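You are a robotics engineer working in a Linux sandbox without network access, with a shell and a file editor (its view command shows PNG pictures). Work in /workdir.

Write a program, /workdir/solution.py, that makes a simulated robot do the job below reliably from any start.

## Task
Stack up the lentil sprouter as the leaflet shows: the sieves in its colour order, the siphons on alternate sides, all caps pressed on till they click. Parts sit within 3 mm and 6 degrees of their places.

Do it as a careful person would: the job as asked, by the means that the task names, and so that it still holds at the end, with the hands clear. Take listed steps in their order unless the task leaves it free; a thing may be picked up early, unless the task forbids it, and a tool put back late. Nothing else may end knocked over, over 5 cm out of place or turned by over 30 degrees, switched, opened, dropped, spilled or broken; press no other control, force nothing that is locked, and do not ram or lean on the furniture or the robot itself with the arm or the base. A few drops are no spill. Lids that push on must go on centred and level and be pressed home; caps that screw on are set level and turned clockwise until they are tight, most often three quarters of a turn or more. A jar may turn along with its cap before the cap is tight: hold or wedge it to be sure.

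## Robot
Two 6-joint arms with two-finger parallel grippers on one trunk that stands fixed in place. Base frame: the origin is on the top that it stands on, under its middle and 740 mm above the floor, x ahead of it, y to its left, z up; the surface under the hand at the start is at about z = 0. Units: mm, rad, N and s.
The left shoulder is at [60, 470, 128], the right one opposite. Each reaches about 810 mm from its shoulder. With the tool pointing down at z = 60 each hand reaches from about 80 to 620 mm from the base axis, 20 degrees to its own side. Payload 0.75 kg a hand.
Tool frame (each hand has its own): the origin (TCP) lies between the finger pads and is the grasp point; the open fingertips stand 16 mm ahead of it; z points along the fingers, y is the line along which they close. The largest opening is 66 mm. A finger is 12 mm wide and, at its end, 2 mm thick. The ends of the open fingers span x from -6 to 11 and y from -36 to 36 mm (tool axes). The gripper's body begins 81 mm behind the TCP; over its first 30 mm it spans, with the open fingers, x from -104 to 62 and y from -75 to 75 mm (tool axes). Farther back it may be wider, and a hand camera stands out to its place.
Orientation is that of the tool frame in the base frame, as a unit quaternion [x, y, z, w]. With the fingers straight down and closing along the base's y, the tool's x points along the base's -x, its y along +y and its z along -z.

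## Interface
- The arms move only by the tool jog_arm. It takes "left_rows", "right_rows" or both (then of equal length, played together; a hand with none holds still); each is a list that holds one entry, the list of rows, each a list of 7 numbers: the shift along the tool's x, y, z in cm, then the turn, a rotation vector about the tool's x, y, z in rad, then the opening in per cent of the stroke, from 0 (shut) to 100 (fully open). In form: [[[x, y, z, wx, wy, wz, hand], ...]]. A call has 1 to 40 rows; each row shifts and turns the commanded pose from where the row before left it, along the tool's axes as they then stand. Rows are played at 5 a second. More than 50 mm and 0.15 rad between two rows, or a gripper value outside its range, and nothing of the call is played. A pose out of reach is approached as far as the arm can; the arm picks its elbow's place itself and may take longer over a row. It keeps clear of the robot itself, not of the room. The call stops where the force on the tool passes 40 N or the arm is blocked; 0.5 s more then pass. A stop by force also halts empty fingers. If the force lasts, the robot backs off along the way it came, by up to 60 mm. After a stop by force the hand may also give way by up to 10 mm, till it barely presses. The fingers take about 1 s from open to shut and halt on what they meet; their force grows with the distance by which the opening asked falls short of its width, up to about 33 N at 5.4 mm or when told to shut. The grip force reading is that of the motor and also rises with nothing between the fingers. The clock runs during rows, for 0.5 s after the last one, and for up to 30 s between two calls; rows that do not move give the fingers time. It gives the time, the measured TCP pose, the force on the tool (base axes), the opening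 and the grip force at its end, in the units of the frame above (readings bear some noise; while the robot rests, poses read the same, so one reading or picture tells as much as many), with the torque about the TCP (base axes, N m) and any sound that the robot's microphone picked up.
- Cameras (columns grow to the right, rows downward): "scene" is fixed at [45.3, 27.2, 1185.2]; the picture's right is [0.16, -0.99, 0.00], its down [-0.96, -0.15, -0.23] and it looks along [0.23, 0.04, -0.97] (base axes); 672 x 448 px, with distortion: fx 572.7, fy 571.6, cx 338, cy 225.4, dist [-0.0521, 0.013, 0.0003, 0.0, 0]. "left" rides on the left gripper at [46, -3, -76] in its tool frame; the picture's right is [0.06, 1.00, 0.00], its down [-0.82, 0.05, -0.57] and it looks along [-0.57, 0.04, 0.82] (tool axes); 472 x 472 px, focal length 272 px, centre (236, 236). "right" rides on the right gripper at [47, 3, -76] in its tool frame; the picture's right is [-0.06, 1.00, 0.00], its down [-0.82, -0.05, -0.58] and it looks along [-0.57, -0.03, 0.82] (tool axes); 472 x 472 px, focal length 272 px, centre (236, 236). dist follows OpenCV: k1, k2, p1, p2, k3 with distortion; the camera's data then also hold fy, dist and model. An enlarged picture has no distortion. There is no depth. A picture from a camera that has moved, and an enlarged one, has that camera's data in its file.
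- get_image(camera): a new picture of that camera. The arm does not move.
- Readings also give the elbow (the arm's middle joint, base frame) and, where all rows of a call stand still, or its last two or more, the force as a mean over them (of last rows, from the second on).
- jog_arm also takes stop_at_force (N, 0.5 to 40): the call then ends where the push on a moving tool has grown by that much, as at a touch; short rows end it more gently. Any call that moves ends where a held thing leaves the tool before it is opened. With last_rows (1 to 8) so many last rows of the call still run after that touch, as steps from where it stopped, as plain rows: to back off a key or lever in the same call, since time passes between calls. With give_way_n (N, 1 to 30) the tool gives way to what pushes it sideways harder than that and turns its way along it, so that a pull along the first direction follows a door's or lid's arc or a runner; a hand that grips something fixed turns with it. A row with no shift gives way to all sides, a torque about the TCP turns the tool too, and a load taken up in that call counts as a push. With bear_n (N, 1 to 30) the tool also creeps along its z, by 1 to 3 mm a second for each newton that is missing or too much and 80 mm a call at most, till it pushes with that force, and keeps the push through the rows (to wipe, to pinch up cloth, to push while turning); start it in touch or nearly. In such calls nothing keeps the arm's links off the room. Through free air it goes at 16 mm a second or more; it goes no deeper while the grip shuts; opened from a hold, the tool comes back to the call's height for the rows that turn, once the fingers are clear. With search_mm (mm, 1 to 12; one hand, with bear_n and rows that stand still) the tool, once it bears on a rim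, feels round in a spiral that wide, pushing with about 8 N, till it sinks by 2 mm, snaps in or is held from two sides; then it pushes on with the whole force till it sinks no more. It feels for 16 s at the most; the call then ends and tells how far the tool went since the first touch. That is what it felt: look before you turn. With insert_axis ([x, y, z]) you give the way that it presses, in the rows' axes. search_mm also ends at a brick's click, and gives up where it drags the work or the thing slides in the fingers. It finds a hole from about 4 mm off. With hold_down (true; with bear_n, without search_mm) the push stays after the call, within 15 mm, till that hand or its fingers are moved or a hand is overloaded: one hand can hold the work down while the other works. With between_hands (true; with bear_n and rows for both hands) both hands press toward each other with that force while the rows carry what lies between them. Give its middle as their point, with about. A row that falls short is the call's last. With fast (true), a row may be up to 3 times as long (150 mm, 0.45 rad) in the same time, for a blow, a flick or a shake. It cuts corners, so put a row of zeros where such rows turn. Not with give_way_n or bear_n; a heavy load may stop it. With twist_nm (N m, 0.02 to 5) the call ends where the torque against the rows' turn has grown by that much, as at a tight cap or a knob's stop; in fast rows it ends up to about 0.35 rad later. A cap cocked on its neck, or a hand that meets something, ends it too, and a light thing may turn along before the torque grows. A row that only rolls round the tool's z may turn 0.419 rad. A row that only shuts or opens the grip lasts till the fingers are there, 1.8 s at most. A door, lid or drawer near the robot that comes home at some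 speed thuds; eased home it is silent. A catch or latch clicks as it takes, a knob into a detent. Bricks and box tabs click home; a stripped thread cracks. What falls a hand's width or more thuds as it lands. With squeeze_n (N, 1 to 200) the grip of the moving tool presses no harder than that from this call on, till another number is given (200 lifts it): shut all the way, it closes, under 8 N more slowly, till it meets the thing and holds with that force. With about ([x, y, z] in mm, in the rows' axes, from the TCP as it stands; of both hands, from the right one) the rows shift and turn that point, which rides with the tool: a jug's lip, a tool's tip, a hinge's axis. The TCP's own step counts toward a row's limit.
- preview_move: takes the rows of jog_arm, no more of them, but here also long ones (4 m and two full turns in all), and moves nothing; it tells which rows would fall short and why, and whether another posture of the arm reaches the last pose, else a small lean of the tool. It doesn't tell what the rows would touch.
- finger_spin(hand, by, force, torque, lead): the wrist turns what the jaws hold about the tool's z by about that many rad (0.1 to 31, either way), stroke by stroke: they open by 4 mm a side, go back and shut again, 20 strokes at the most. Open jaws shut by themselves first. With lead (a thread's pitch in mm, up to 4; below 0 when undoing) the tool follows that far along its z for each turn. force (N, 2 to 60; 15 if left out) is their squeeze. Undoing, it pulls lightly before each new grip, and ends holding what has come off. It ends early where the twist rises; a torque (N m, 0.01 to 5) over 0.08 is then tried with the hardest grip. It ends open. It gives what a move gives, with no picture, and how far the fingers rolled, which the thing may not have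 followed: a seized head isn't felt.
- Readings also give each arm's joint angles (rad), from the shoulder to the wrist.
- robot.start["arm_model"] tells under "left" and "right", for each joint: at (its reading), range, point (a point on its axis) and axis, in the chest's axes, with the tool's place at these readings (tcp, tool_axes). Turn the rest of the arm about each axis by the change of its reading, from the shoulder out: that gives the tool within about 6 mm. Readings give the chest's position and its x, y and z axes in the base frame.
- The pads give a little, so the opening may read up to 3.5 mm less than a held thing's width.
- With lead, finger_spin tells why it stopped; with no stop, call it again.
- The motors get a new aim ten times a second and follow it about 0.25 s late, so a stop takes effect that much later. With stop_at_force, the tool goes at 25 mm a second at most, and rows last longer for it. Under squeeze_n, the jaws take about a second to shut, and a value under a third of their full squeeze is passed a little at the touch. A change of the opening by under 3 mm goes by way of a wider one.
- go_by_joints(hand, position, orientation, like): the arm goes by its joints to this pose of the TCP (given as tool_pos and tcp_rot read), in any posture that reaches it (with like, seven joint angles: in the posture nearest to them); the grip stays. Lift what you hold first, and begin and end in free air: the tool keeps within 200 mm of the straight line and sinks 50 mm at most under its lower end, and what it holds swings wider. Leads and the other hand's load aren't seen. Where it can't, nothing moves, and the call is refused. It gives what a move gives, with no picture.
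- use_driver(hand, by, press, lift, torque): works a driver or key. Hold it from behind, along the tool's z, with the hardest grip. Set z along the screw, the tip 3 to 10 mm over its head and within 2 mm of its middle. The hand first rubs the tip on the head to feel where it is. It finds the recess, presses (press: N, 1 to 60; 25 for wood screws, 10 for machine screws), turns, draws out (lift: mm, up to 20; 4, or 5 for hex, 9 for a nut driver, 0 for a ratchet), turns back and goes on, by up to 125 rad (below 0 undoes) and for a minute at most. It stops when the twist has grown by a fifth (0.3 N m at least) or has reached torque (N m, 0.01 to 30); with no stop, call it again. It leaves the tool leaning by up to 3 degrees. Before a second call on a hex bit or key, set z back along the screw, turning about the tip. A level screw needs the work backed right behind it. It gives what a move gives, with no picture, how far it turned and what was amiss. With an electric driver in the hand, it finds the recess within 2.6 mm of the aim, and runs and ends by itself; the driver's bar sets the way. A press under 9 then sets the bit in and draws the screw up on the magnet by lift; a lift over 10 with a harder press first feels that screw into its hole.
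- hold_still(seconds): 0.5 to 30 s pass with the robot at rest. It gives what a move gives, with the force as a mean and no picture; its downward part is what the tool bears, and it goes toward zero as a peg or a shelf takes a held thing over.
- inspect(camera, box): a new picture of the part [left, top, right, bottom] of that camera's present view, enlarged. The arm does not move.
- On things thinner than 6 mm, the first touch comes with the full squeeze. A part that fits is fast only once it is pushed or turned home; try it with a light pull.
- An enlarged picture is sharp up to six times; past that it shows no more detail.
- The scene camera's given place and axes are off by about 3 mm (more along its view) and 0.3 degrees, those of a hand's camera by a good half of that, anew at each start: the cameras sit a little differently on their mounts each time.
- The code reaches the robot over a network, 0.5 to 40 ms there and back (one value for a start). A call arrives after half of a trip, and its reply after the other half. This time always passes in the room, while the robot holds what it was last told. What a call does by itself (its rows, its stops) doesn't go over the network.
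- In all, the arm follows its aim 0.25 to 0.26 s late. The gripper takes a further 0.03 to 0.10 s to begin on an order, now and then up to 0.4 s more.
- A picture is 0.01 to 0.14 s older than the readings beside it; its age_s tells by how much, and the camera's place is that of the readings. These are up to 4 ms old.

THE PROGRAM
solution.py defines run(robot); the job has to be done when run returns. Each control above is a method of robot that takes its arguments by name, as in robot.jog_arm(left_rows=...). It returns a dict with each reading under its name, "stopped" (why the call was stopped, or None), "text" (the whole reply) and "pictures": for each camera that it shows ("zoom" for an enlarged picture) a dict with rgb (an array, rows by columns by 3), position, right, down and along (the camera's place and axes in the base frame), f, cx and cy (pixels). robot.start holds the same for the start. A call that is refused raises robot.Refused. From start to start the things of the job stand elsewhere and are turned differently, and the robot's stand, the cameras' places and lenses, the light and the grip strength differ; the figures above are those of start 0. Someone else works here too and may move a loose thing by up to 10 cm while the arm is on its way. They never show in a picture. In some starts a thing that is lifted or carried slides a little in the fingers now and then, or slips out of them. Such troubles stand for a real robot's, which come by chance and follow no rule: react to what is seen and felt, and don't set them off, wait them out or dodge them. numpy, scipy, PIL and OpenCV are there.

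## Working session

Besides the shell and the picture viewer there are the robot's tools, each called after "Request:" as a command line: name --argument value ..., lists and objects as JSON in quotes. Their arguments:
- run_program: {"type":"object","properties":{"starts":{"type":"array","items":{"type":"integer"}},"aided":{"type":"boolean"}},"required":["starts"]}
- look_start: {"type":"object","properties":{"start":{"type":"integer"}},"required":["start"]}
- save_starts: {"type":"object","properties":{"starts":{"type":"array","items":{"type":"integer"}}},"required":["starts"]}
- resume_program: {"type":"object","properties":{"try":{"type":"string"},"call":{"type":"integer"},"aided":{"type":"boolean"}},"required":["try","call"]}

Start 0 reads:
time: 0.0
left_tool_pos: [327.9, 360.6, 285.7]
left_tcp_rot: [0.001, 1.0, 0.002, -0.003]
left_force: [0.3, 0.1, 0.1]
left_ft_torque: [-0.02, -0.03, -0.03]
left_finger_gap: 66.0
left_grip_force: 0.0
left_joint angles: [0.389, -0.209, 0.0, 1.607, 0.0, 1.752, 0.387]
left_elbow: [56.7, 471.3, 434.2]
right_tool_pos: [289.8, -11.7, 214.2]
right_tcp_rot: [-0.001, 1.0, -0.006, -0.003]
right_force: [-0.3, 0.0, 0.3]
right_ft_torque: [-0.03, -0.02, 0.02]
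right_finger_gap: 66.1
right_grip_force: 0.1
right_joint angles: [1.107, 0.637, 0.0, 0.663, 0.0, 1.855, 1.105]
right_elbow: [161.4, -271.1, 333.8]
chest position: [0.1, 0.1, 127.9]
chest axes: [[1.0, 0.0002, 0.0], [-0.0002, 1.0, 0.0], [0.0, 0.0, 1.0]]
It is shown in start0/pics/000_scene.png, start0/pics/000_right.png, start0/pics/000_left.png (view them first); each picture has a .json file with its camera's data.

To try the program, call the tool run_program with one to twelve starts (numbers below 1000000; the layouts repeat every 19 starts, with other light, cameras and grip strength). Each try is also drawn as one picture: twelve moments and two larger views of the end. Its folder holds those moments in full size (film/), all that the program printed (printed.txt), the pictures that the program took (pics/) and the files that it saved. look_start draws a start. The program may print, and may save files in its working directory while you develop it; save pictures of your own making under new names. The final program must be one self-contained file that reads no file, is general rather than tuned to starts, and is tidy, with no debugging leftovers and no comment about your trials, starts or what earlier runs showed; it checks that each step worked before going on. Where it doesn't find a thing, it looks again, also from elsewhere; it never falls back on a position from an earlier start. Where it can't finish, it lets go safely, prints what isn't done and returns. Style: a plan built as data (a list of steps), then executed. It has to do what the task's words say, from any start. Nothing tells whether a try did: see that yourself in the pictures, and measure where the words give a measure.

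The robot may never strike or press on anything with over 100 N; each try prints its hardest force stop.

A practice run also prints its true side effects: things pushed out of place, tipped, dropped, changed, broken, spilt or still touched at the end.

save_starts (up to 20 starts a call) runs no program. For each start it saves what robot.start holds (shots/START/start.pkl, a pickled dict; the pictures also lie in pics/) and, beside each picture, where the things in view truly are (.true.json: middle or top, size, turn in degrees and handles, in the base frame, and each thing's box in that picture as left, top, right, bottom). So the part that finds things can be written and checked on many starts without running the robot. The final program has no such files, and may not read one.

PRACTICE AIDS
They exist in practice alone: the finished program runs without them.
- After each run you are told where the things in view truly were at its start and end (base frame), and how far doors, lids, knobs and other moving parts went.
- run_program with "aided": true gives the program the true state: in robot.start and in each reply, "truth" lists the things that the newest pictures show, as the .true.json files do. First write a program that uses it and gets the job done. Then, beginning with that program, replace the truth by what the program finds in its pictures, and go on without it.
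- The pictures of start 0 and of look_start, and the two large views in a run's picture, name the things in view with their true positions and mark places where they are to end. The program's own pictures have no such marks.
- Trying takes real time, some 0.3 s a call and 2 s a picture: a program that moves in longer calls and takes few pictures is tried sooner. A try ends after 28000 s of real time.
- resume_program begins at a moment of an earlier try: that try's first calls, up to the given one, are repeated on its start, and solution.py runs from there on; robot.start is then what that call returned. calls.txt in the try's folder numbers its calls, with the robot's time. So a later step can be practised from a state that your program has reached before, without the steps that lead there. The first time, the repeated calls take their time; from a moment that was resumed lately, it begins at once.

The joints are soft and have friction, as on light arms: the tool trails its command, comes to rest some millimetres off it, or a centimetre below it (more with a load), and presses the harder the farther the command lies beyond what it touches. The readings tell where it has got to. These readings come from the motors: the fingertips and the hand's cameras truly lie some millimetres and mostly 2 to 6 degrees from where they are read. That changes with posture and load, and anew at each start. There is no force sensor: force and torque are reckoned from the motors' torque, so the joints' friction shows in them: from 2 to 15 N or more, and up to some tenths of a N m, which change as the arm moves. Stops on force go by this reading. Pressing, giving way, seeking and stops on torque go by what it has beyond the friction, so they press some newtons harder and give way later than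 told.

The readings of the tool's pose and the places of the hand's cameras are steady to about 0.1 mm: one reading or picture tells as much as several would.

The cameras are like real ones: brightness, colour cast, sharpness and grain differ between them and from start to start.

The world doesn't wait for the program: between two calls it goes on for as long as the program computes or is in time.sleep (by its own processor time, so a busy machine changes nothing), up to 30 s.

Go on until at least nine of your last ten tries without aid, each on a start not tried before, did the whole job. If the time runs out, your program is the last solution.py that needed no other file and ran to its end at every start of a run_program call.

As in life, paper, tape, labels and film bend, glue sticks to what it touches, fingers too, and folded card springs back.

```bash
cd /workdir; ls -laR . | head -50; for f in start0/pics/*.json; do echo $f; cat $f; echo; done; nproc; free -g
```

```text
.:
total 16
drwxr-xr-x  4 agent agent 4096 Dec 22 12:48 .
drwxr-xr-x 22 root  root  4096 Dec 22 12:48 ..
drwxr-xr-x  2 agent agent 4096 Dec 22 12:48 pics
drwxr-xr-x  3 agent agent 4096 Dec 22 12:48 start0

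./pics:
total 8
drwxr-xr-x 2 agent agent 4096 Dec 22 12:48 .
drwxr-xr-x 4 agent agent 4096 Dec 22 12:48 ..

./start0:
total 12
drwxr-xr-x 3 agent agent 4096 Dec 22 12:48 .
drwxr-xr-x 4 agent agent 4096 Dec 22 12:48 ..
drwxr-xr-x 2 agent agent 4096 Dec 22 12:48 pics

./start0/pics:
total 908
drwxr-xr-x 2 agent agent   4096 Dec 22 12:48 .
drwxr-xr-x 3 agent agent   4096 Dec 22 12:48 ..
-rw-r--r-- 1 agent agent    195 Jan  1  1970 000_left.json
-rw-r--r-- 1 agent agent 261490 Jan  1  1970 000_left.png
-rw-r--r-- 1 agent agent    196 Jan  1  1970 000_right.json
-rw-r--r-- 1 agent agent 260579 Jan  1  1970 000_right.png
-rw-r--r-- 1 agent agent    268 Jan  1  1970 000_scene.json
-rw-r--r-- 1 agent agent 381477 Jan  1  1970 000_scene.png
start0/pics/000_left.json
{"position": [283.3, 358.0, 362.3], "right": [-0.0581, 0.9983, 0.0037], "down": [0.8213, 0.0457, 0.5687], "along": [0.5675, 0.0361, -0.8226], "f": 271.8, "cx": 236.0, "cy": 236.0, "age_s": 0.032}
start0/pics/000_right.json
{"position": [244.2, -7.9, 290.2], "right": [0.0587, 0.9982, -0.0134], "down": [0.8206, -0.0406, 0.5702], "along": [0.5685, -0.0445, -0.8215], "f": 271.8, "cx": 236.0, "cy": 236.0, "age_s": 0.043}
start0/pics/000_scene.json
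{"position": [45.3, 27.2, 1185.2], "right": [0.1552, -0.9879, 0.0], "down": [-0.9604, -0.1509, -0.2344], "along": [0.2315, 0.0364, -0.9721], "f": 572.7, "cx": 338.0, "cy": 225.4, "fy": 571.6, "dist": [-0.0521, 0.013, 0.0003, 0.0, 0], "model": "radial", "age_s": 0.014}
2
               total        used        free      shared  buff/cache   available
Mem:               3           0           3           0           0           3
Swap:              0           0           0
```

View /workdir/start0/pics/000_scene.png

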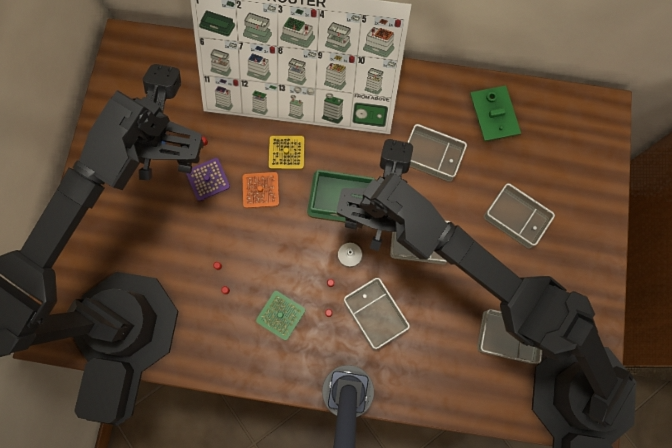

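View /workdir/start0/pics/000_right.png

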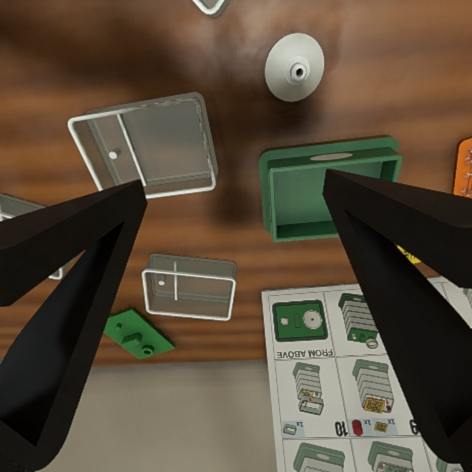

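View /workdir/start0/pics/000_left.png

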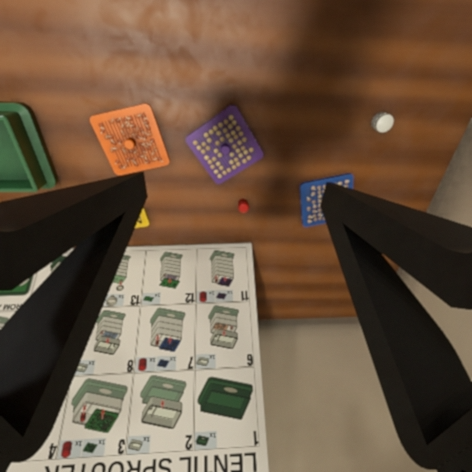

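Request:
look_start --start 0

```text
time: 0.0
left_tool_pos: [327.9, 360.6, 285.7]
left_tcp_rot: [0.001, 1.0, 0.002, -0.003]
left_force: [0.3, 0.1, 0.1]
left_ft_torque: [-0.02, -0.03, -0.03]
left_finger_gap: 66.0
left_grip_force: 0.0
left_joint angles: [0.389, -0.209, 0.0, 1.607, 0.0, 1.752, 0.387]
left_elbow: [56.7, 471.3, 434.2]
right_tool_pos: [289.8, -11.7, 214.2]
right_tcp_rot: [-0.001, 1.0, -0.006, -0.003]
right_force: [-0.3, 0.0, 0.3]
right_ft_torque: [-0.03, -0.02, 0.02]
right_finger_gap: 66.1
right_grip_force: 0.1
right_joint angles: [1.107, 0.637, 0.0, 0.663, 0.0, 1.855, 1.105]
right_elbow: [161.4, -271.1, 333.8]
chest position: [0.1, 0.1, 127.9]
chest axes: [[1.0, 0.0002, 0.0], [-0.0002, 1.0, 0.0], [0.0, 0.0, 1.0]]
pictures: runs/001_start0/pics/000_scene.png, runs/001_start0/pics/000_right.png, runs/001_start0/pics/000_left.png
```

Request:
save_starts --starts '[0,1,2,3,4,5,6,7,8,9,10,11,12,13,14,15,16,17,18]'

```text
shots/0: start.pkl, 
shots/1: start.pkl, pics/000_scene.true.json, pics/000_right.true.json, pics/000_left.true.json
shots/2: start.pkl, pics/000_scene.true.json, pics/000_right.true.json, pics/000_left.true.json
shots/3: start.pkl, pics/000_scene.true.json, pics/000_right.true.json, pics/000_left.true.json
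shots/4: start.pkl, pics/000_scene.true.json, pics/000_right.true.json, pics/000_left.true.json
shots/5: start.pkl, 
shots/6: start.pkl, 
shots/7: start.pkl, pics/000_scene.true.json, pics/000_right.true.json, pics/000_left.true.json
shots/8: start.pkl, pics/000_scene.true.json, pics/000_right.true.json, pics/000_left.true.json
shots/9: start.pkl, pics/000_scene.true.json, pics/000_right.true.json, pics/000_left.true.json
shots/10: start.pkl, pics/000_scene.true.json, pics/000_right.true.json, pics/000_left.true.json
shots/11: start.pkl, 
shots/12: start.pkl, 
shots/13: start.pkl, 
shots/14: start.pkl, 
shots/15: start.pkl, 
shots/16: start.pkl, 
shots/17: start.pkl, pics/000_scene.true.json, pics/000_right.true.json, pics/000_left.true.json
shots/18: start.pkl, pics/000_scene.true.json, pics/000_right.true.json, pics/000_left.true.json
```

```bash
cd /workdir; ls -R shots/0 shots/1 runs; cat shots/1/pics/000_scene.true.json; python3 -c "
import pickle
s=pickle.load(open('shots/1/start.pkl','rb'))
for k,v in s.items():
    if k=='pictures':
        for c,p in v.items(): print(c,{a:(b if a!='rgb' else b.shape) for a,b in p.items()})
    else: print(k,v)
"
```

```text
runs:
001_start0

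runs/001_start0:
pics

runs/001_start0/pics:
000_left.json
000_left.png
000_right.json
000_right.png
000_scene.json
000_scene.png

shots/0:
pics
start.pkl

shots/0/pics:
000_left.json
000_left.png
000_right.json
000_right.png
000_scene.json
000_scene.png

shots/1:
pics
start.pkl

shots/1/pics:
000_left.json
000_left.png
000_left.true.json
000_right.json
000_right.png
000_right.true.json
000_scene.json
000_scene.png
000_scene.true.json
{"time_s": 0.0, "things": [{"name": "drip pan", "centre": [358.0, 35.0, 20.0], "size": [140.0, 105.0, 40.0], "yaw": -90.0, "tilt": 0, "foot_top_z": [0.0, 40.0], "box": [307, 224, 353, 258]}, {"name": "sprouting tray", "centre": [151.0, -112.0, 20.0], "size": [120.0, 85.0, 40.0], "yaw": -78.0, "tilt": 0, "foot_top_z": [0.0, 40.0], "box": [274, 274, 322, 316]}, {"name": "green seed sieve", "centre": [420.0, 303.0, 9.0], "size": [76.0, 76.0, 18.0], "yaw": -113.0, "tilt": 0, "foot_top_z": [0.0, 19.0], "box": [293, 192, 316, 207]}, {"name": "sprouting tray", "centre": [185.0, -270.0, 20.0], "size": [120.0, 85.0, 40.0], "yaw": -139.0, "tilt": 0, "foot_top_z": [0.0, 40.0], "box": [317, 304, 358, 346]}, {"name": "orange seed sieve", "centre": [289.0, 187.0, 9.0], "size": [76.0, 76.0, 18.0], "yaw": -100.0, "tilt": 0, "foot_top_z": [0.0, 19.0], "box": [275, 220, 302, 239]}, {"name": "sprouting tray", "centre": [376.0, -138.0, 20.0], "size": [120.0, 85.0, 40.0], "yaw": -87.0, "tilt": 0, "foot_top_z": [0.0, 40.0], "box": [365, 269, 390, 291]}, {"name": "blue seed sieve", "centre": [474.0, 495.0, 9.0], "size": [76.0, 76.0, 18.0], "yaw": -27.0, "tilt": 0, "foot_top_z": [0.0, 19.0], "box": [281, 165, 301, 177]}, {"name": "sprouting tray", "centre": [358.0, -310.0, 20.0], "size": [120.0, 85.0, 40.0], "yaw": -93.0, "tilt": 0, "foot_top_z": [0.0, 40.0], "box":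 [374, 285, 422, 330]}, {"name": "yellow seed sieve", "centre": [445.0, 163.0, 9.0], "size": [76.0, 76.0, 18.0], "yaw": -109.0, "tilt": 0, "foot_top_z": [0.0, 19.0], "box": [319, 209, 345, 225]}, {"name": "sprouting tray", "centre": [520.0, -161.0, 20.0], "size": [120.0, 85.0, 40.0], "yaw": -92.0, "tilt": 0, "foot_top_z": [0.0, 40.0], "box": [396, 254, 431, 277]}, {"name": "purple seed sieve", "centre": [337.0, 334.0, 9.0], "size": [76.0, 76.0, 18.0], "yaw": -108.0, "tilt": 0, "foot_top_z": [0.0, 19.0], "box": [268, 195, 292, 211]}, {"name": "sprouter lid", "centre": [497.0, -348.0, 15.0], "size": [120.0, 85.0, 30.0], "yaw": -69.0, "tilt": 0, "foot_top_z": [0.0, 30.0], "box": [418, 282, 468, 317]}, {"name": "watering funnel", "centre": [207.0, 13.0, 21.0], "size": [50.0, 50.0, 42.0], "yaw": -85.0, "tilt": 180, "foot_top_z": [0.0, 42.0], "box": [286, 257, 301, 274]}, {"name": "siphon cap", "centre": [168.0, 190.0, 9.0], "size": [15.0, 15.0, 18.0], "yaw": 43.0, "tilt": 0, "foot_top_z": [0.0, 19.0], "box": [253, 237, 258, 244]}, {"name": "siphon cap", "centre": [208.0, 153.0, 9.0], "size": [15.0, 15.0, 18.0], "yaw": -81.0, "tilt": 0, "foot_top_z": [0.0, 19.0], "box": [270, 238, 275, 245]}, {"name": "siphon cap", "centre": [236.0, 367.0, 9.0], "size": [15.0, 15.0, 18.0], "yaw": -61.0, "tilt": 0, "foot_top_z": [0.0, 19.0], "box": [247, 203, 252, 210]}]}stopped None
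text time: 0.0
left_tool_pos: [295.1, 389.1, 324.0]
left_tcp_rot: [0.001, 1.0, 0.003, -0.004]
left_force: [0.3, -0.2, -0.1]
left_ft_torque: [-0.01, 0.0, 0.0]
left_finger_gap: 66.2
left_grip_force: 0.1
left_joint angles: [0.333, -0.311, 0.0, 1.571, -0.002, 1.892, 0.33]
left_elbow: [25.4, 480.0, 433.3]
right_tool_pos: [396.0, -470.2, 205.0]
right_tcp_rot: [-0.002, 1.0, -0.001, -0.004]
right_force: [-0.1, -0.4, -0.3]
right_ft_torque: [0.02, -0.01, 0.02]
right_finger_gap: 66.0
right_grip_force: 0.1
right_joint angles: [0.0, -0.068, 0.0, 1.728, -0.002, 1.491, -0.003]
right_elbow: [100.7, -471.2, 428.0]
chest position: [-0.0, 0.0, 127.8]
chest axes: [[1.0, 0.0, 0.0], [0.0, 1.0, 0.0], [0.0, 0.0, 1.0]]
time 0.0
left_tool_pos [295.1, 389.1, 324.0]
left_tcp_rot [0.001, 1.0, 0.003, -0.004]
left_force [0.3, -0.2, -0.1]
left_ft_torque [-0.01, 0.0, 0.0]
left_finger_gap 66.2
left_grip_force 0.1
left_joint angles [0.333, -0.311, 0.0, 1.571, -0.002, 1.892, 0.33]
left_elbow [25.4, 480.0, 433.3]
right_tool_pos [396.0, -470.2, 205.0]
right_tcp_rot [-0.002, 1.0, -0.001, -0.004]
right_force [-0.1, -0.4, -0.3]
right_ft_torque [0.02, -0.01, 0.02]
right_finger_gap 66.0
right_grip_force 0.1
right_joint angles [0.0, -0.068, 0.0, 1.728, -0.002, 1.491, -0.003]
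right_elbow [100.7, -471.2, 428.0]
chest position [-0.0, 0.0, 127.8]
chest axes [[1.0, 0.0, 0.0], [0.0, 1.0, 0.0], [0.0, 0.0, 1.0]]
scene {'position': array([ -405.9, -1154.9,  1194.3]), 'right': array([ 0.8317, -0.5552,  0.    ]), 'down': array([-0.3447, -0.5164, -0.7839]), 'along': array([ 0.4352,  0.652 , -0.6209]), 'f': 572.7, 'cx': 338.0, 'cy': 225.4, 'fy': 571.6, 'dist': array([-0.0521,  0.013 ,  0.0003,  0.    ,  0.    ]), 'model': 'radial', 'age_s': 0.075, 'rgb': (448, 672, 3)}
right {'position': array([ 350.5, -467.2,  281.4]), 'right': array([ 0.0564,  0.9984, -0.0035]), 'down': array([ 0.8217, -0.0444,  0.5682]), 'along': array([ 0.5671, -0.035 , -0.8229]), 'f': 271.8, 'cx': 236.0, 'cy': 236.0, 'age_s': 0.024, 'rgb': (472, 472, 3)}
left {'position': array([251. , 387. , 400.5]), 'right': array([-0.0583,  0.9983,  0.0045]), 'down': array([0.8218, 0.0455, 0.5679]), 'along': array([ 0.5667,  0.0368, -0.8231]), 'f': 271.8, 'cx': 236.0, 'cy': 236.0, 'age_s': 0.021, 'rgb': (472, 472, 3)}
arm_model {'left': {'at': [0.33249, -0.31102, 0.0, 1.57097, -0.00122, 1.89176, 0.33022], 'range': [[-3.05433, 3.05433], [-1.81514, 1.22173], [0.0, 0.0], [0.03491, 3.10669], [-3.05433, 3.05433], [-1.8326, 2.19911], [-3.05433, 3.05433]], 'point': [[60.0, 470.0, -48.0], [60.0, 470.0, 0.0], [60.0, 470.0, 0.0], [26.8, 481.5, 303.9], [206.8, 419.3, 365.0], [296.8, 388.2, 395.6], [295.8, 388.7, 290.9]], 'axis': [[0.0, 0.0, -1.0], [0.3265, 0.9452, 0.0], [0.0, 0.0, 0.0], [0.3265, 0.9452, 0.0], [-0.8999, 0.3108, -0.3058], [0.3261, 0.9453, 0.0012], [0.0091, -0.0045, 0.9999]], 'slides': [False, False, False, False, False, False, False], 'tcp': [295.1, 389.1, 195.9], 'tool_axes': [[-1.0, 0.0011, 0.0084], [0.0011, 1.0, 0.0044], [-0.0083, 0.0045, -1.0]]}, 'right': {'at': [0.00087, -0.06859, 0.0, 1.72805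, -0.00244, 1.49051, -0.00384], 'range': [[-3.05433, 3.05433], [-1.81514, 1.22173], [0.0, 0.0], [0.03491, 3.10669], [-3.05433, 3.05433], [-1.8326, 2.19911], [-3.05433, 3.05433]], 'point': [[60.0, -470.0, -48.0], [60.0, -470.0, 0.0], [60.0, -470.0, 0.0], [98.8, -470.0, 303.4], [298.0, -469.8, 285.7], [397.7, -469.7, 276.8], [396.8, -470.0, 172.1]], 'axis': [[0.0, 0.0, 1.0], [-0.0008, 1.0, 0.0], [0.0, 0.0, 0.0], [-0.0008, 1.0, 0.0], [0.9961, 0.0008, -0.0886], [-0.001, 1.0, -0.0025], [-0.0085, -0.0025, -1.0]], 'slides': [False, False, False, False, False, False, False], 'tcp': [396.0, -470.2, 77.1], 'tool_axes': [[-1.0, -0.0041, 0.0077], [-0.0041, 1.0, -0.0024], [-0.0077, -0.0025, -1.0]]}}
```

View /workdir/runs/001_start0/pics/000_scene.png

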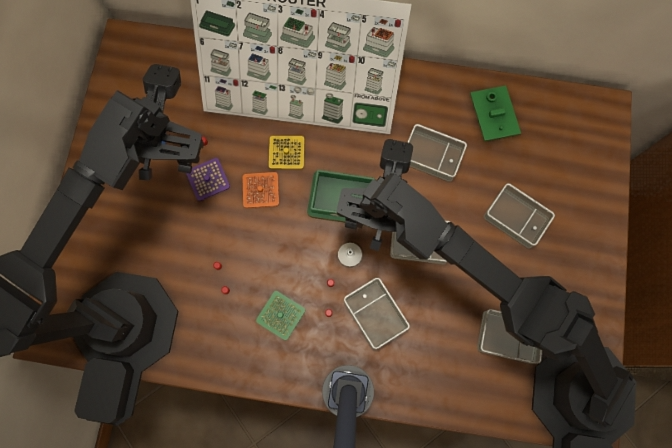

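```bash
cd /workdir; mkdir -p dev view; cat > dev/mont.py <<'E'
import pickle,numpy as np,cv2
from PIL import Image
S=[pickle.load(open(f'shots/{i}/start.pkl','rb')) for i in range(19)]
for i,s in enumerate(S):
    p=s['pictures']['scene']; print(i,p['position'],p['along'],p['f'],p['rgb'].shape,s['left_tool_pos'],s['right_tool_pos'],s['pictures']['left']['f'], s['chest position'])
for k in range(0,19,6):
    ims=[]
    for i in range(k,k+6):
        im=S[i]['pictures']['scene']['rgb'].copy() if i<19 else np.zeros((448,672,3),np.uint8)
        im=cv2.resize(im,(672,448))
        cv2.putText(im,str(i),(5,30),0,1,(255,255,0),2); ims.append(im)
    Image.fromarray(np.vstack([np.hstack(ims[0:2]),np.hstack(ims[2:4]),np.hstack(ims[4:6])])).save(f'view/m{k//6}.png')
E
python3 dev/mont.py
```

```text
0 [  45.3   27.2 1185.2] [ 0.2315  0.0364 -0.9721] 572.7 (448, 672, 3) [327.9, 360.6, 285.7] [289.8, -11.7, 214.2] 271.8 [0.1, 0.1, 127.9]
1 [ -405.9 -1154.9  1194.3] [ 0.4352  0.652  -0.6209] 572.7 (448, 672, 3) [295.1, 389.1, 324.0] [396.0, -470.2, 205.0] 271.8 [-0.0, 0.0, 127.8]
2 [-407.9 -917.8 1470.7] [ 0.4355  0.4783 -0.7626] 572.7 (448, 672, 3) [331.6, 256.1, 284.0] [352.8, -33.3, 213.5] 271.8 [0.1, -0.2, 128.1]
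3 [  12.1 -529.   994.7] [ 0.2921  0.499  -0.8159] 500.6 (448, 672, 3) [333.0, 449.2, 282.1] [395.7, -469.9, 204.3] 271.8 [0.0, -0.1, 127.9]
4 [-111.9 -968.1 1007.1] [ 0.3375  0.6689 -0.6623] 572.7 (448, 672, 3) [324.0, 265.1, 268.9] [289.7, 2.1, 214.3] 271.8 [0.1, -0.2, 128.1]
5 [-197.2 -729.  1208.5] [ 0.3928  0.4737 -0.7882] 572.7 (448, 672, 3) [370.4, 194.6, 215.7] [332.2, -122.1, 214.9] 271.8 [0.1, -0.1, 127.9]
6 [-275.7 -811.3 1095.8] [ 0.4448  0.5457 -0.7102] 572.7 (448, 672, 3) [321.4, 268.8, 290.3] [395.5, -469.9, 204.6] 271.8 [0.1, -0.0, 128.1]
7 [ -71.3  415.4 1053.9] [ 0.345  -0.315  -0.8842] 497.0 (448, 672, 3) [306.5, 179.0, 255.9] [286.2, -45.9, 244.2] 271.8 [0.1, 0.2, 128.0]
8 [-151.7 -546.2  848.6] [ 0.4673  0.4909 -0.7353] 476.5 (448, 672, 3) [280.9, 420.2, 300.4] [395.7, -469.9, 205.0] 271.8 [0.1, -0.2, 128.0]
9 [ -30.1 -596.7  940.3] [ 0.3602  0.4852 -0.7968] 504.3 (448, 672, 3) [316.1, 318.1, 316.2] [289.6, 0.4, 214.1] 271.8 [-0.2, 0.2, 128.1]
10 [  37.2   81.2 1133.7] [ 0.2377 -0.0485 -0.9701] 572.7 (448, 672, 3) [413.1, 349.5, 244.5] [288.7, -25.3, 260.5] 271.8 [-0.2, -0.1, 127.9]
11 [ -88.8 -666.8  878.7] [ 0.3818  0.5592 -0.7359] 513.3 (448, 672, 3) [282.2, 214.8, 302.4] [290.3, 3.6, 213.4] 271.8 [0.0, 0.1, 127.9]
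12 [  23.6   67.7 1169. ] [ 0.2662  0.0306 -0.9634] 572.7 (448, 672, 3) [330.3, 373.3, 263.0] [289.5, -10.3, 214.0] 271.8 [0.1, -0.1, 128.0]
13 [ -20.1 -942.5  480. ] [ 0.3784  0.8327 -0.4042] 572.7 (448, 672, 3) [350.8, 229.1, 244.2] [336.4, -110.9, 236.9] 271.8 [-0.2, -0.1, 128.0]
14 [-186.5  561.   738.5] [ 0.5474 -0.4933 -0.6761] 529.4 (448, 672, 3) [392.3, 448.8, 259.6] [289.7, -4.8, 213.5] 271.8 [0.2, 0.0, 128.0]
15 [  38.   274.6 1166.5] [ 0.2449 -0.1357 -0.96  ] 541.3 (448, 672, 3) [317.7, 355.3, 340.3] [395.8, -470.2, 204.4] 271.8 [0.1, -0.0, 127.9]
16 [-78.3 388.  995.5] [ 0.373  -0.325  -0.8691] 520.9 (448, 672, 3) [415.4, 373.4, 255.2] [287.2, -40.2, 258.7] 271.8 [-0.2, 0.2, 127.9]
17 [-162.4 -897.8 1056.4] [ 0.3202  0.6169 -0.719 ] 572.7 (448, 672, 3) [432.7, 361.0, 236.7] [289.8, -1.0, 213.7] 271.8 [0.0, -0.0, 128.1]
18 [  67.8   41.4 1178.9] [ 0.2279 -0.0513 -0.9723] 554.1 (448, 672, 3) [426.2, 319.0, 216.8] [343.5, -85.7, 215.3] 271.8 [0.1, -0.0, 127.8]
```

View /workdir/view/m0.png

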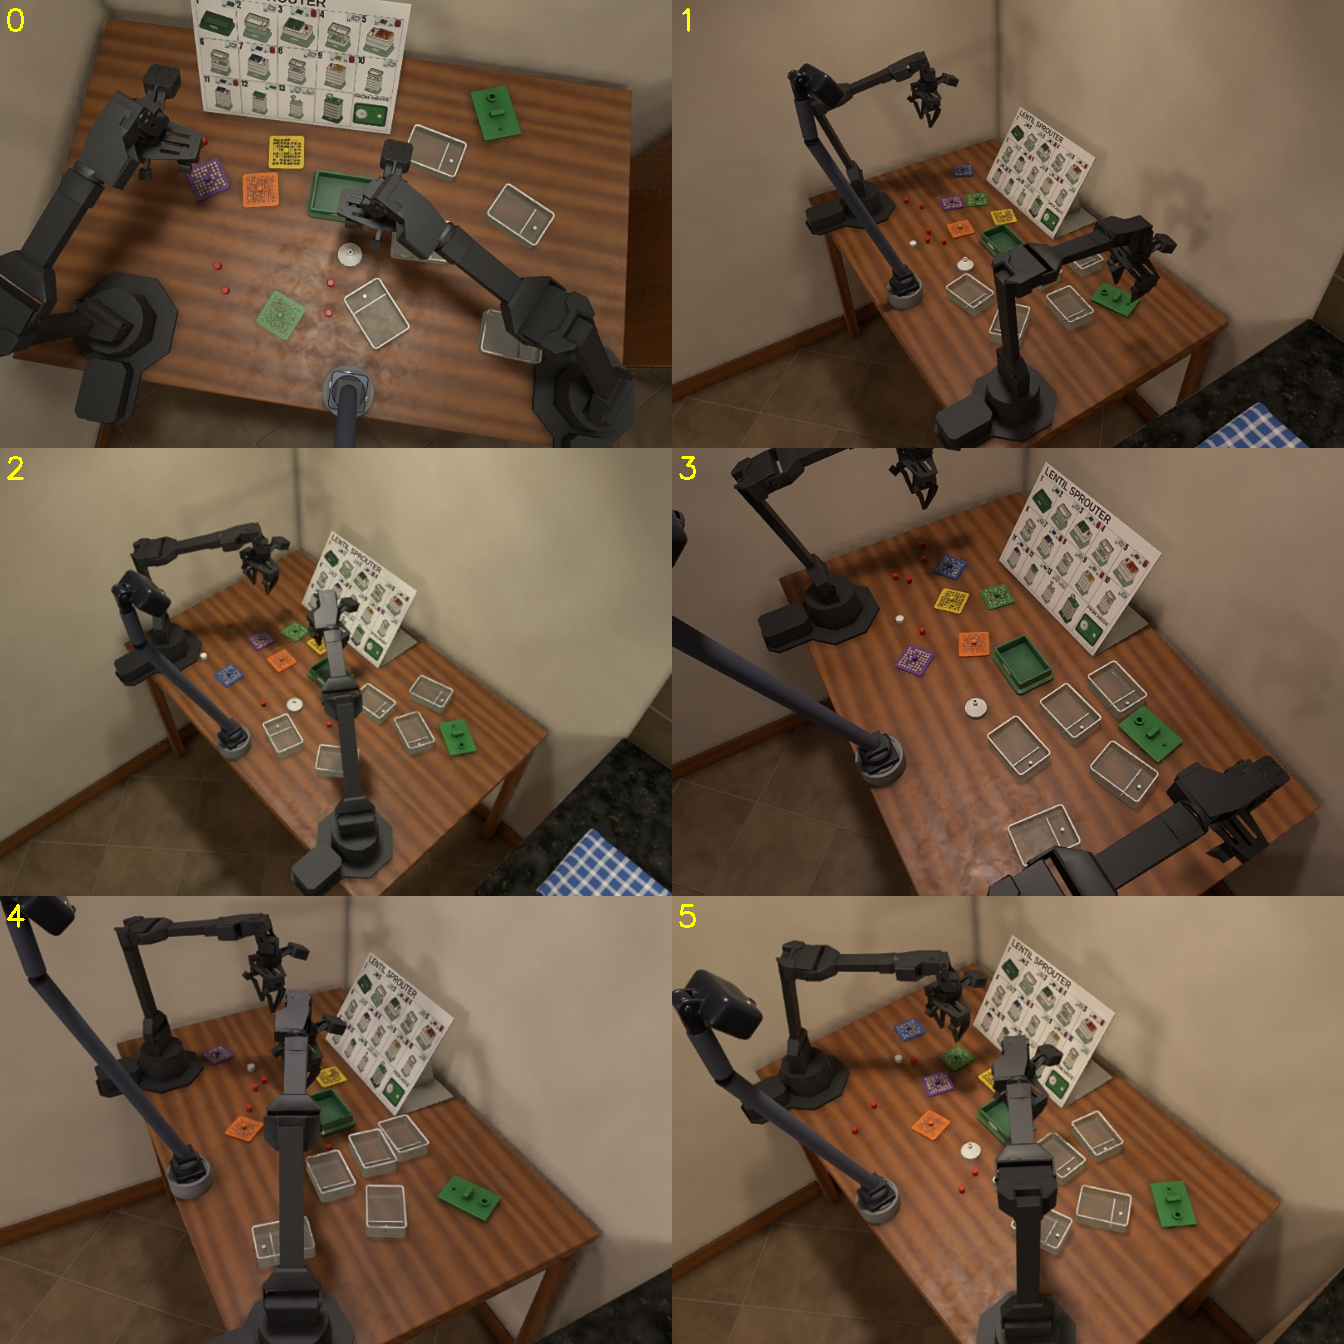

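View /workdir/view/m1.png

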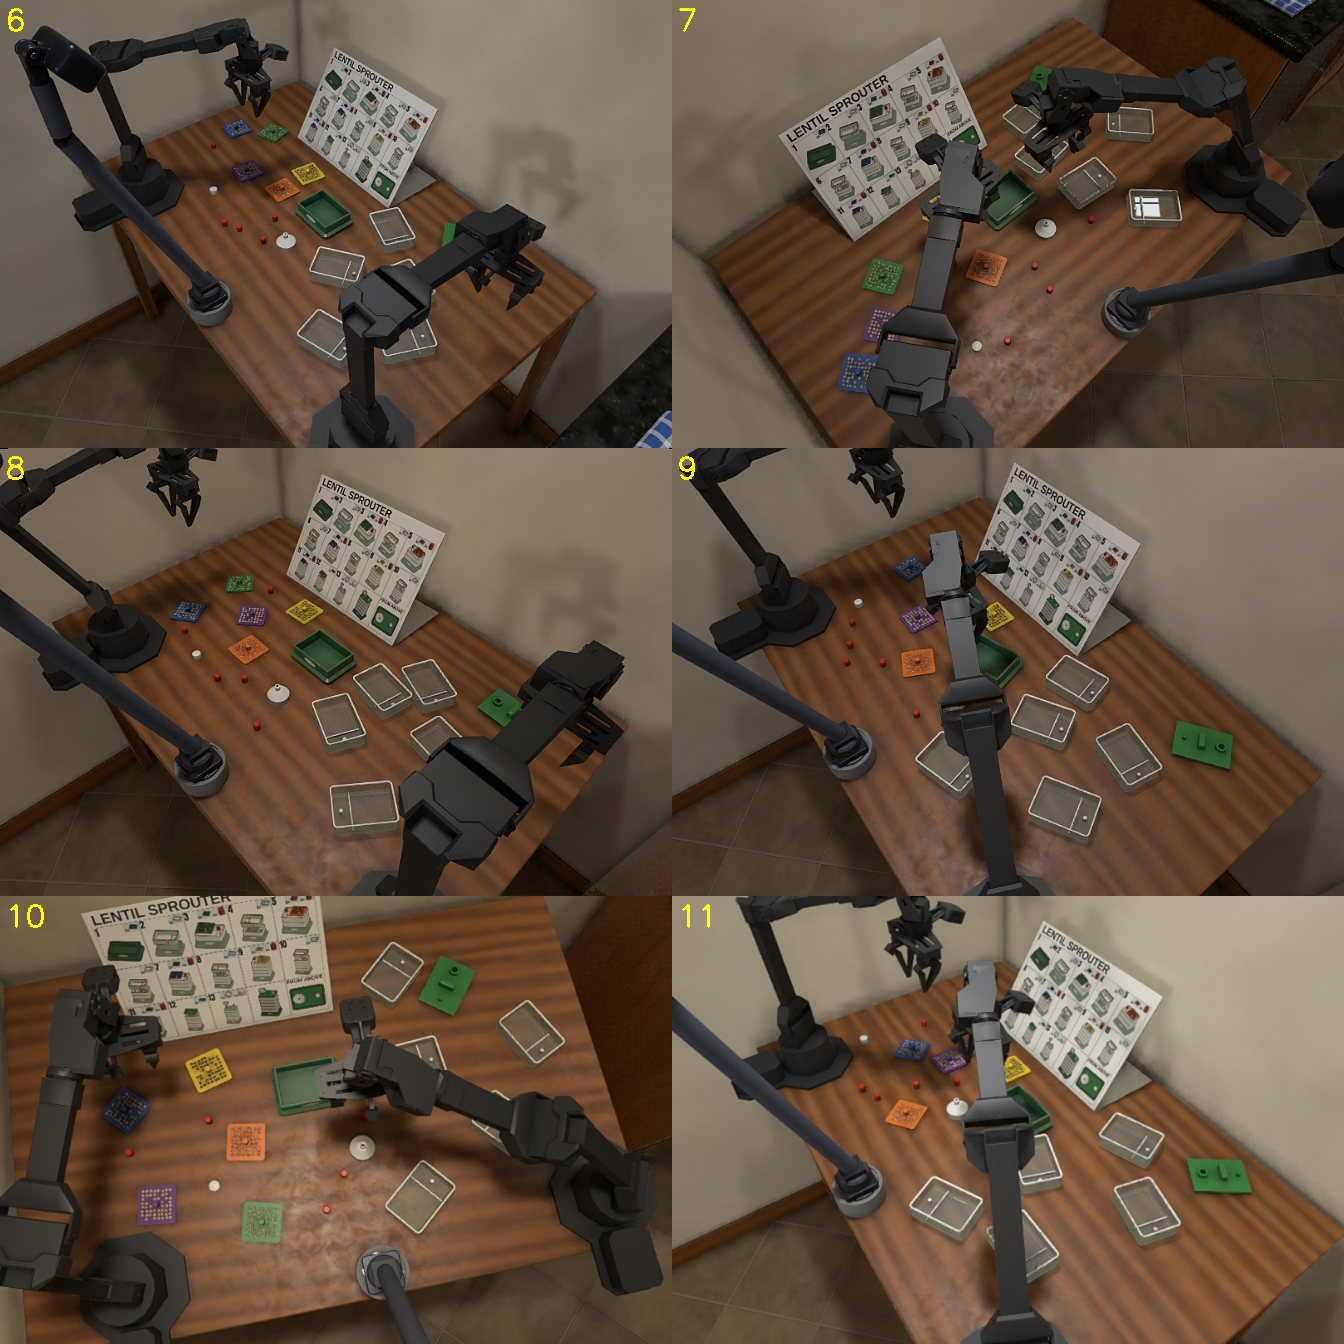

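View /workdir/view/m2.png

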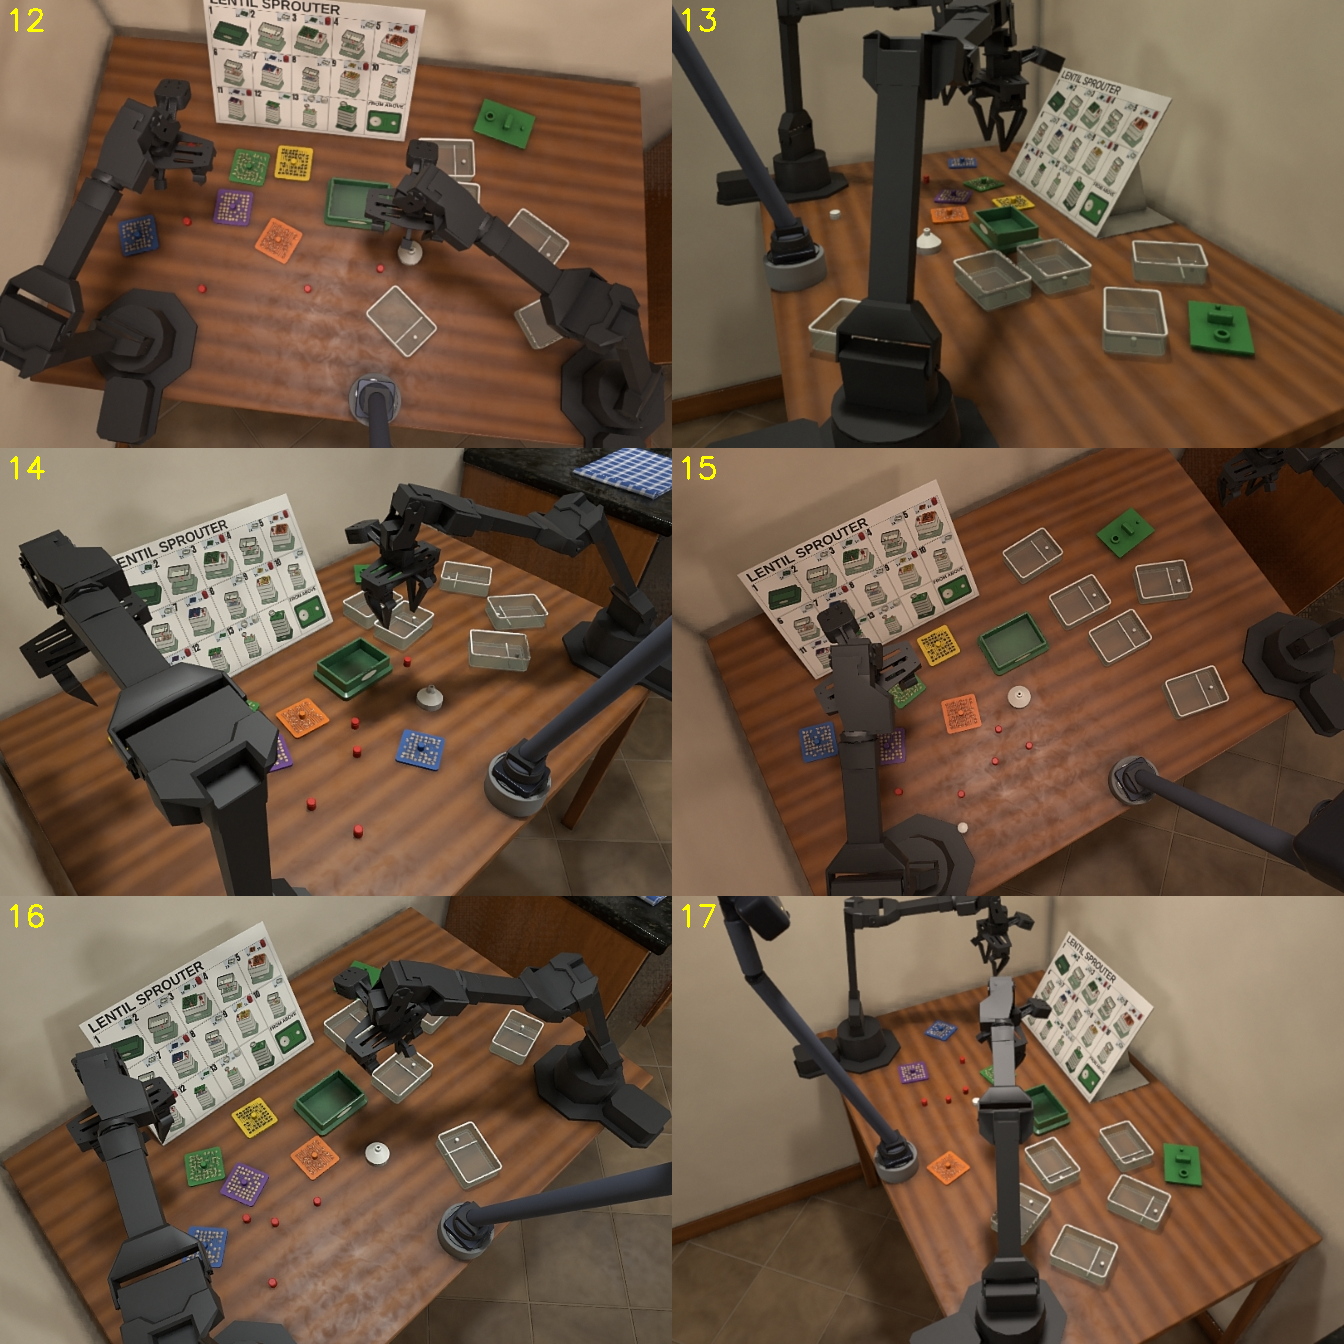

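```bash
cd /workdir; cat > solution.py <<'E'
import numpy as np, pickle
def run(robot):
    print(robot.start.get('truth'))
    for box in ([85,0,335,150],[85,10,185,85],[165,5,265,80],[240,0,335,75],[95,60,195,145],[165,55,265,140],[240,45,340,125]):
        r=robot.inspect(camera='scene',box=box)
        p=r['pictures']['zoom']
        print({a:(b if a!='rgb' else b.shape) for a,b in p.items()})
    print(r['text']); print(r.keys())
    for box in ([415,50,480,125],[345,235,380,270],[380,260,460,345],[200,215,275,300],[355,40,430,115],[265,150,350,225]):
        r=robot.inspect(camera='scene',box=box)
E
python3 - <<'E'
import json,glob
for i in [1,2,3,4,7,8,9,10,17,18]:
    T={}
    for f in glob.glob(f'/workdir/shots/{i}/pics/*.true.json'):
        for t in json.load(open(f))['things']:
            T[(t['name'],tuple(t['centre']))]=t
    print(i,len(T))
    if i in (3,10):
      for k in sorted(T): print('  ',{a:b for a,b in T[k].items() if a!='box'})
E
```

```text
1 16
2 16
3 16
   {'name': 'blue seed sieve', 'centre': [395.0, 474.0, 9.0], 'size': [76.0, 76.0, 18.0], 'yaw': -143.0, 'tilt': 0, 'foot_top_z': [0.0, 19.0]}
   {'name': 'drip pan', 'centre': [393.0, 70.0, 20.0], 'size': [140.0, 105.0, 40.0], 'yaw': -90.0, 'tilt': 0, 'foot_top_z': [0.0, 40.0]}
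   {'name': 'green seed sieve', 'centre': [455.0, 306.0, 9.0], 'size': [76.0, 76.0, 18.0], 'yaw': -97.0, 'tilt': 0, 'foot_top_z': [0.0, 19.0]}
   {'name': 'orange seed sieve', 'centre': [324.0, 192.0, 9.0], 'size': [76.0, 76.0, 18.0], 'yaw': -117.0, 'tilt': 0, 'foot_top_z': [0.0, 19.0]}
   {'name': 'purple seed sieve', 'centre': [174.0, 221.0, 9.0], 'size': [76.0, 76.0, 18.0], 'yaw': 126.0, 'tilt': 0, 'foot_top_z': [0.0, 19.0]}
   {'name': 'siphon cap', 'centre': [226.0, 292.0, 9.0], 'size': [15.0, 15.0, 18.0], 'yaw': -67.0, 'tilt': 0, 'foot_top_z': [0.0, 19.0]}
   {'name': 'siphon cap', 'centre': [244.0, 512.0, 9.0], 'size': [15.0, 15.0, 18.0], 'yaw': 53.0, 'tilt': 0, 'foot_top_z': [0.0, 19.0]}
   {'name': 'siphon cap', 'centre': [363.0, 593.0, 9.0], 'size': [15.0, 15.0, 18.0], 'yaw': -101.0, 'tilt': 0, 'foot_top_z': [0.0, 19.0]}
   {'name': 'sprouter lid', 'centre': [545.0, -233.0, 15.0], 'size': [120.0, 85.0, 30.0], 'yaw': -81.0, 'tilt': 0, 'foot_top_z': [0.0, 30.0]}
   {'name': 'sprouting tray', 'centre': [212.0, -312.0, 20.0], 'size': [120.0, 85.0, 40.0], 'yaw': -7.0, 'tilt': 0, 'foot_top_z': [0.0, 40.0]}
   {'name': 'sprouting tray', 'centre': [268.0, -121.0, 20.0], 'size': [120.0, 85.0, 40.0], 'yaw': -82.0, 'tilt': 0, 'foot_top_z': [0.0, 40.0]}
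   {'name': 'sprouting tray', 'centre': [412.0, -105.0, 20.0], 'size': [120.0, 85.0, 40.0], 'yaw': -82.0, 'tilt': 0, 'foot_top_z': [0.0, 40.0]}
   {'name': 'sprouting tray', 'centre': [427.0, -283.0, 20.0], 'size': [120.0, 85.0, 40.0], 'yaw': -71.0, 'tilt': 0, 'foot_top_z': [0.0, 40.0]}
   {'name': 'sprouting tray', 'centre': [542.0, -106.0, 20.0], 'size': [120.0, 85.0, 40.0], 'yaw': -87.0, 'tilt': 0, 'foot_top_z': [0.0, 40.0]}
   {'name': 'watering funnel', 'centre': [238.0, 19.0, 21.0], 'size': [50.0, 50.0, 42.0], 'yaw': -121.0, 'tilt': 180, 'foot_top_z': [0.0, 42.0]}
   {'name': 'yellow seed sieve', 'centre': [341.0, 353.0, 9.0], 'size': [76.0, 76.0, 18.0], 'yaw': 43.0, 'tilt': 0, 'foot_top_z': [0.0, 19.0]}
4 16
7 16
8 16
9 16
10 16
   {'name': 'blue seed sieve', 'centre': [417.0, 447.0, 9.0], 'size': [76.0, 76.0, 18.0], 'yaw': -135.0, 'tilt': 0, 'foot_top_z': [0.0, 19.0]}
   {'name': 'drip pan', 'centre': [393.0, 70.0, 20.0], 'size': [140.0, 105.0, 40.0], 'yaw': -90.0, 'tilt': 0, 'foot_top_z': [0.0, 40.0]}
   {'name': 'green seed sieve', 'centre': [138.0, 208.0, 9.0], 'size': [76.0, 76.0, 18.0], 'yaw': -104.0, 'tilt': 0, 'foot_top_z': [0.0, 19.0]}
   {'name': 'orange seed sieve', 'centre': [302.0, 214.0, 9.0], 'size': [76.0, 76.0, 18.0], 'yaw': -100.0, 'tilt': 0, 'foot_top_z': [0.0, 19.0]}
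   {'name': 'purple seed sieve', 'centre': [211.0, 408.0, 9.0], 'size': [76.0, 76.0, 18.0], 'yaw': -8.0, 'tilt': 0, 'foot_top_z': [0.0, 19.0]}
   {'name': 'siphon cap', 'centre': [200.0, 33.0, 9.0], 'size': [15.0, 15.0, 18.0], 'yaw': -146.0, 'tilt': 0, 'foot_top_z': [0.0, 19.0]}
   {'name': 'siphon cap', 'centre': [308.0, -35.0, 9.0], 'size': [15.0, 15.0, 18.0], 'yaw': -99.0, 'tilt': 0, 'foot_top_z': [0.0, 19.0]}
   {'name': 'siphon cap', 'centre': [361.0, 282.0, 9.0], 'size': [15.0, 15.0, 18.0], 'yaw': 61.0, 'tilt': 0, 'foot_top_z': [0.0, 19.0]}
   {'name': 'sprouter lid', 'centre': [560.0, -268.0, 15.0], 'size': [120.0, 85.0, 30.0], 'yaw': 142.0, 'tilt': 0, 'foot_top_z': [0.0, 30.0]}
   {'name': 'sprouting tray', 'centre': [124.0, -102.0, 20.0], 'size': [120.0, 85.0, 40.0], 'yaw': -51.0, 'tilt': 0, 'foot_top_z': [0.0, 40.0]}
   {'name': 'sprouting tray', 'centre': [233.0, -304.0, 20.0], 'size': [120.0, 85.0, 40.0], 'yaw': 41.0, 'tilt': 0, 'foot_top_z': [0.0, 40.0]}
   {'name': 'sprouting tray', 'centre': [395.0, -150.0, 20.0], 'size': [120.0, 85.0, 40.0], 'yaw': -86.0, 'tilt': 0, 'foot_top_z': [0.0, 40.0]}
   {'name': 'sprouting tray', 'centre': [411.0, -408.0, 20.0], 'size': [120.0, 85.0, 40.0], 'yaw': -154.0, 'tilt': 0, 'foot_top_z': [0.0, 40.0]}
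   {'name': 'sprouting tray', 'centre': [600.0, -153.0, 20.0], 'size': [120.0, 85.0, 40.0], 'yaw': -47.0, 'tilt': 0, 'foot_top_z': [0.0, 40.0]}
   {'name': 'watering funnel', 'centre': [243.0, -13.0, 21.0], 'size': [50.0, 50.0, 42.0], 'yaw': -104.0, 'tilt': 180, 'foot_top_z': [0.0, 42.0]}
   {'name': 'yellow seed sieve', 'centre': [468.0, 267.0, 9.0], 'size': [76.0, 76.0, 18.0], 'yaw': -75.0, 'tilt': 0, 'foot_top_z': [0.0, 19.0]}
17 16
18 16
```

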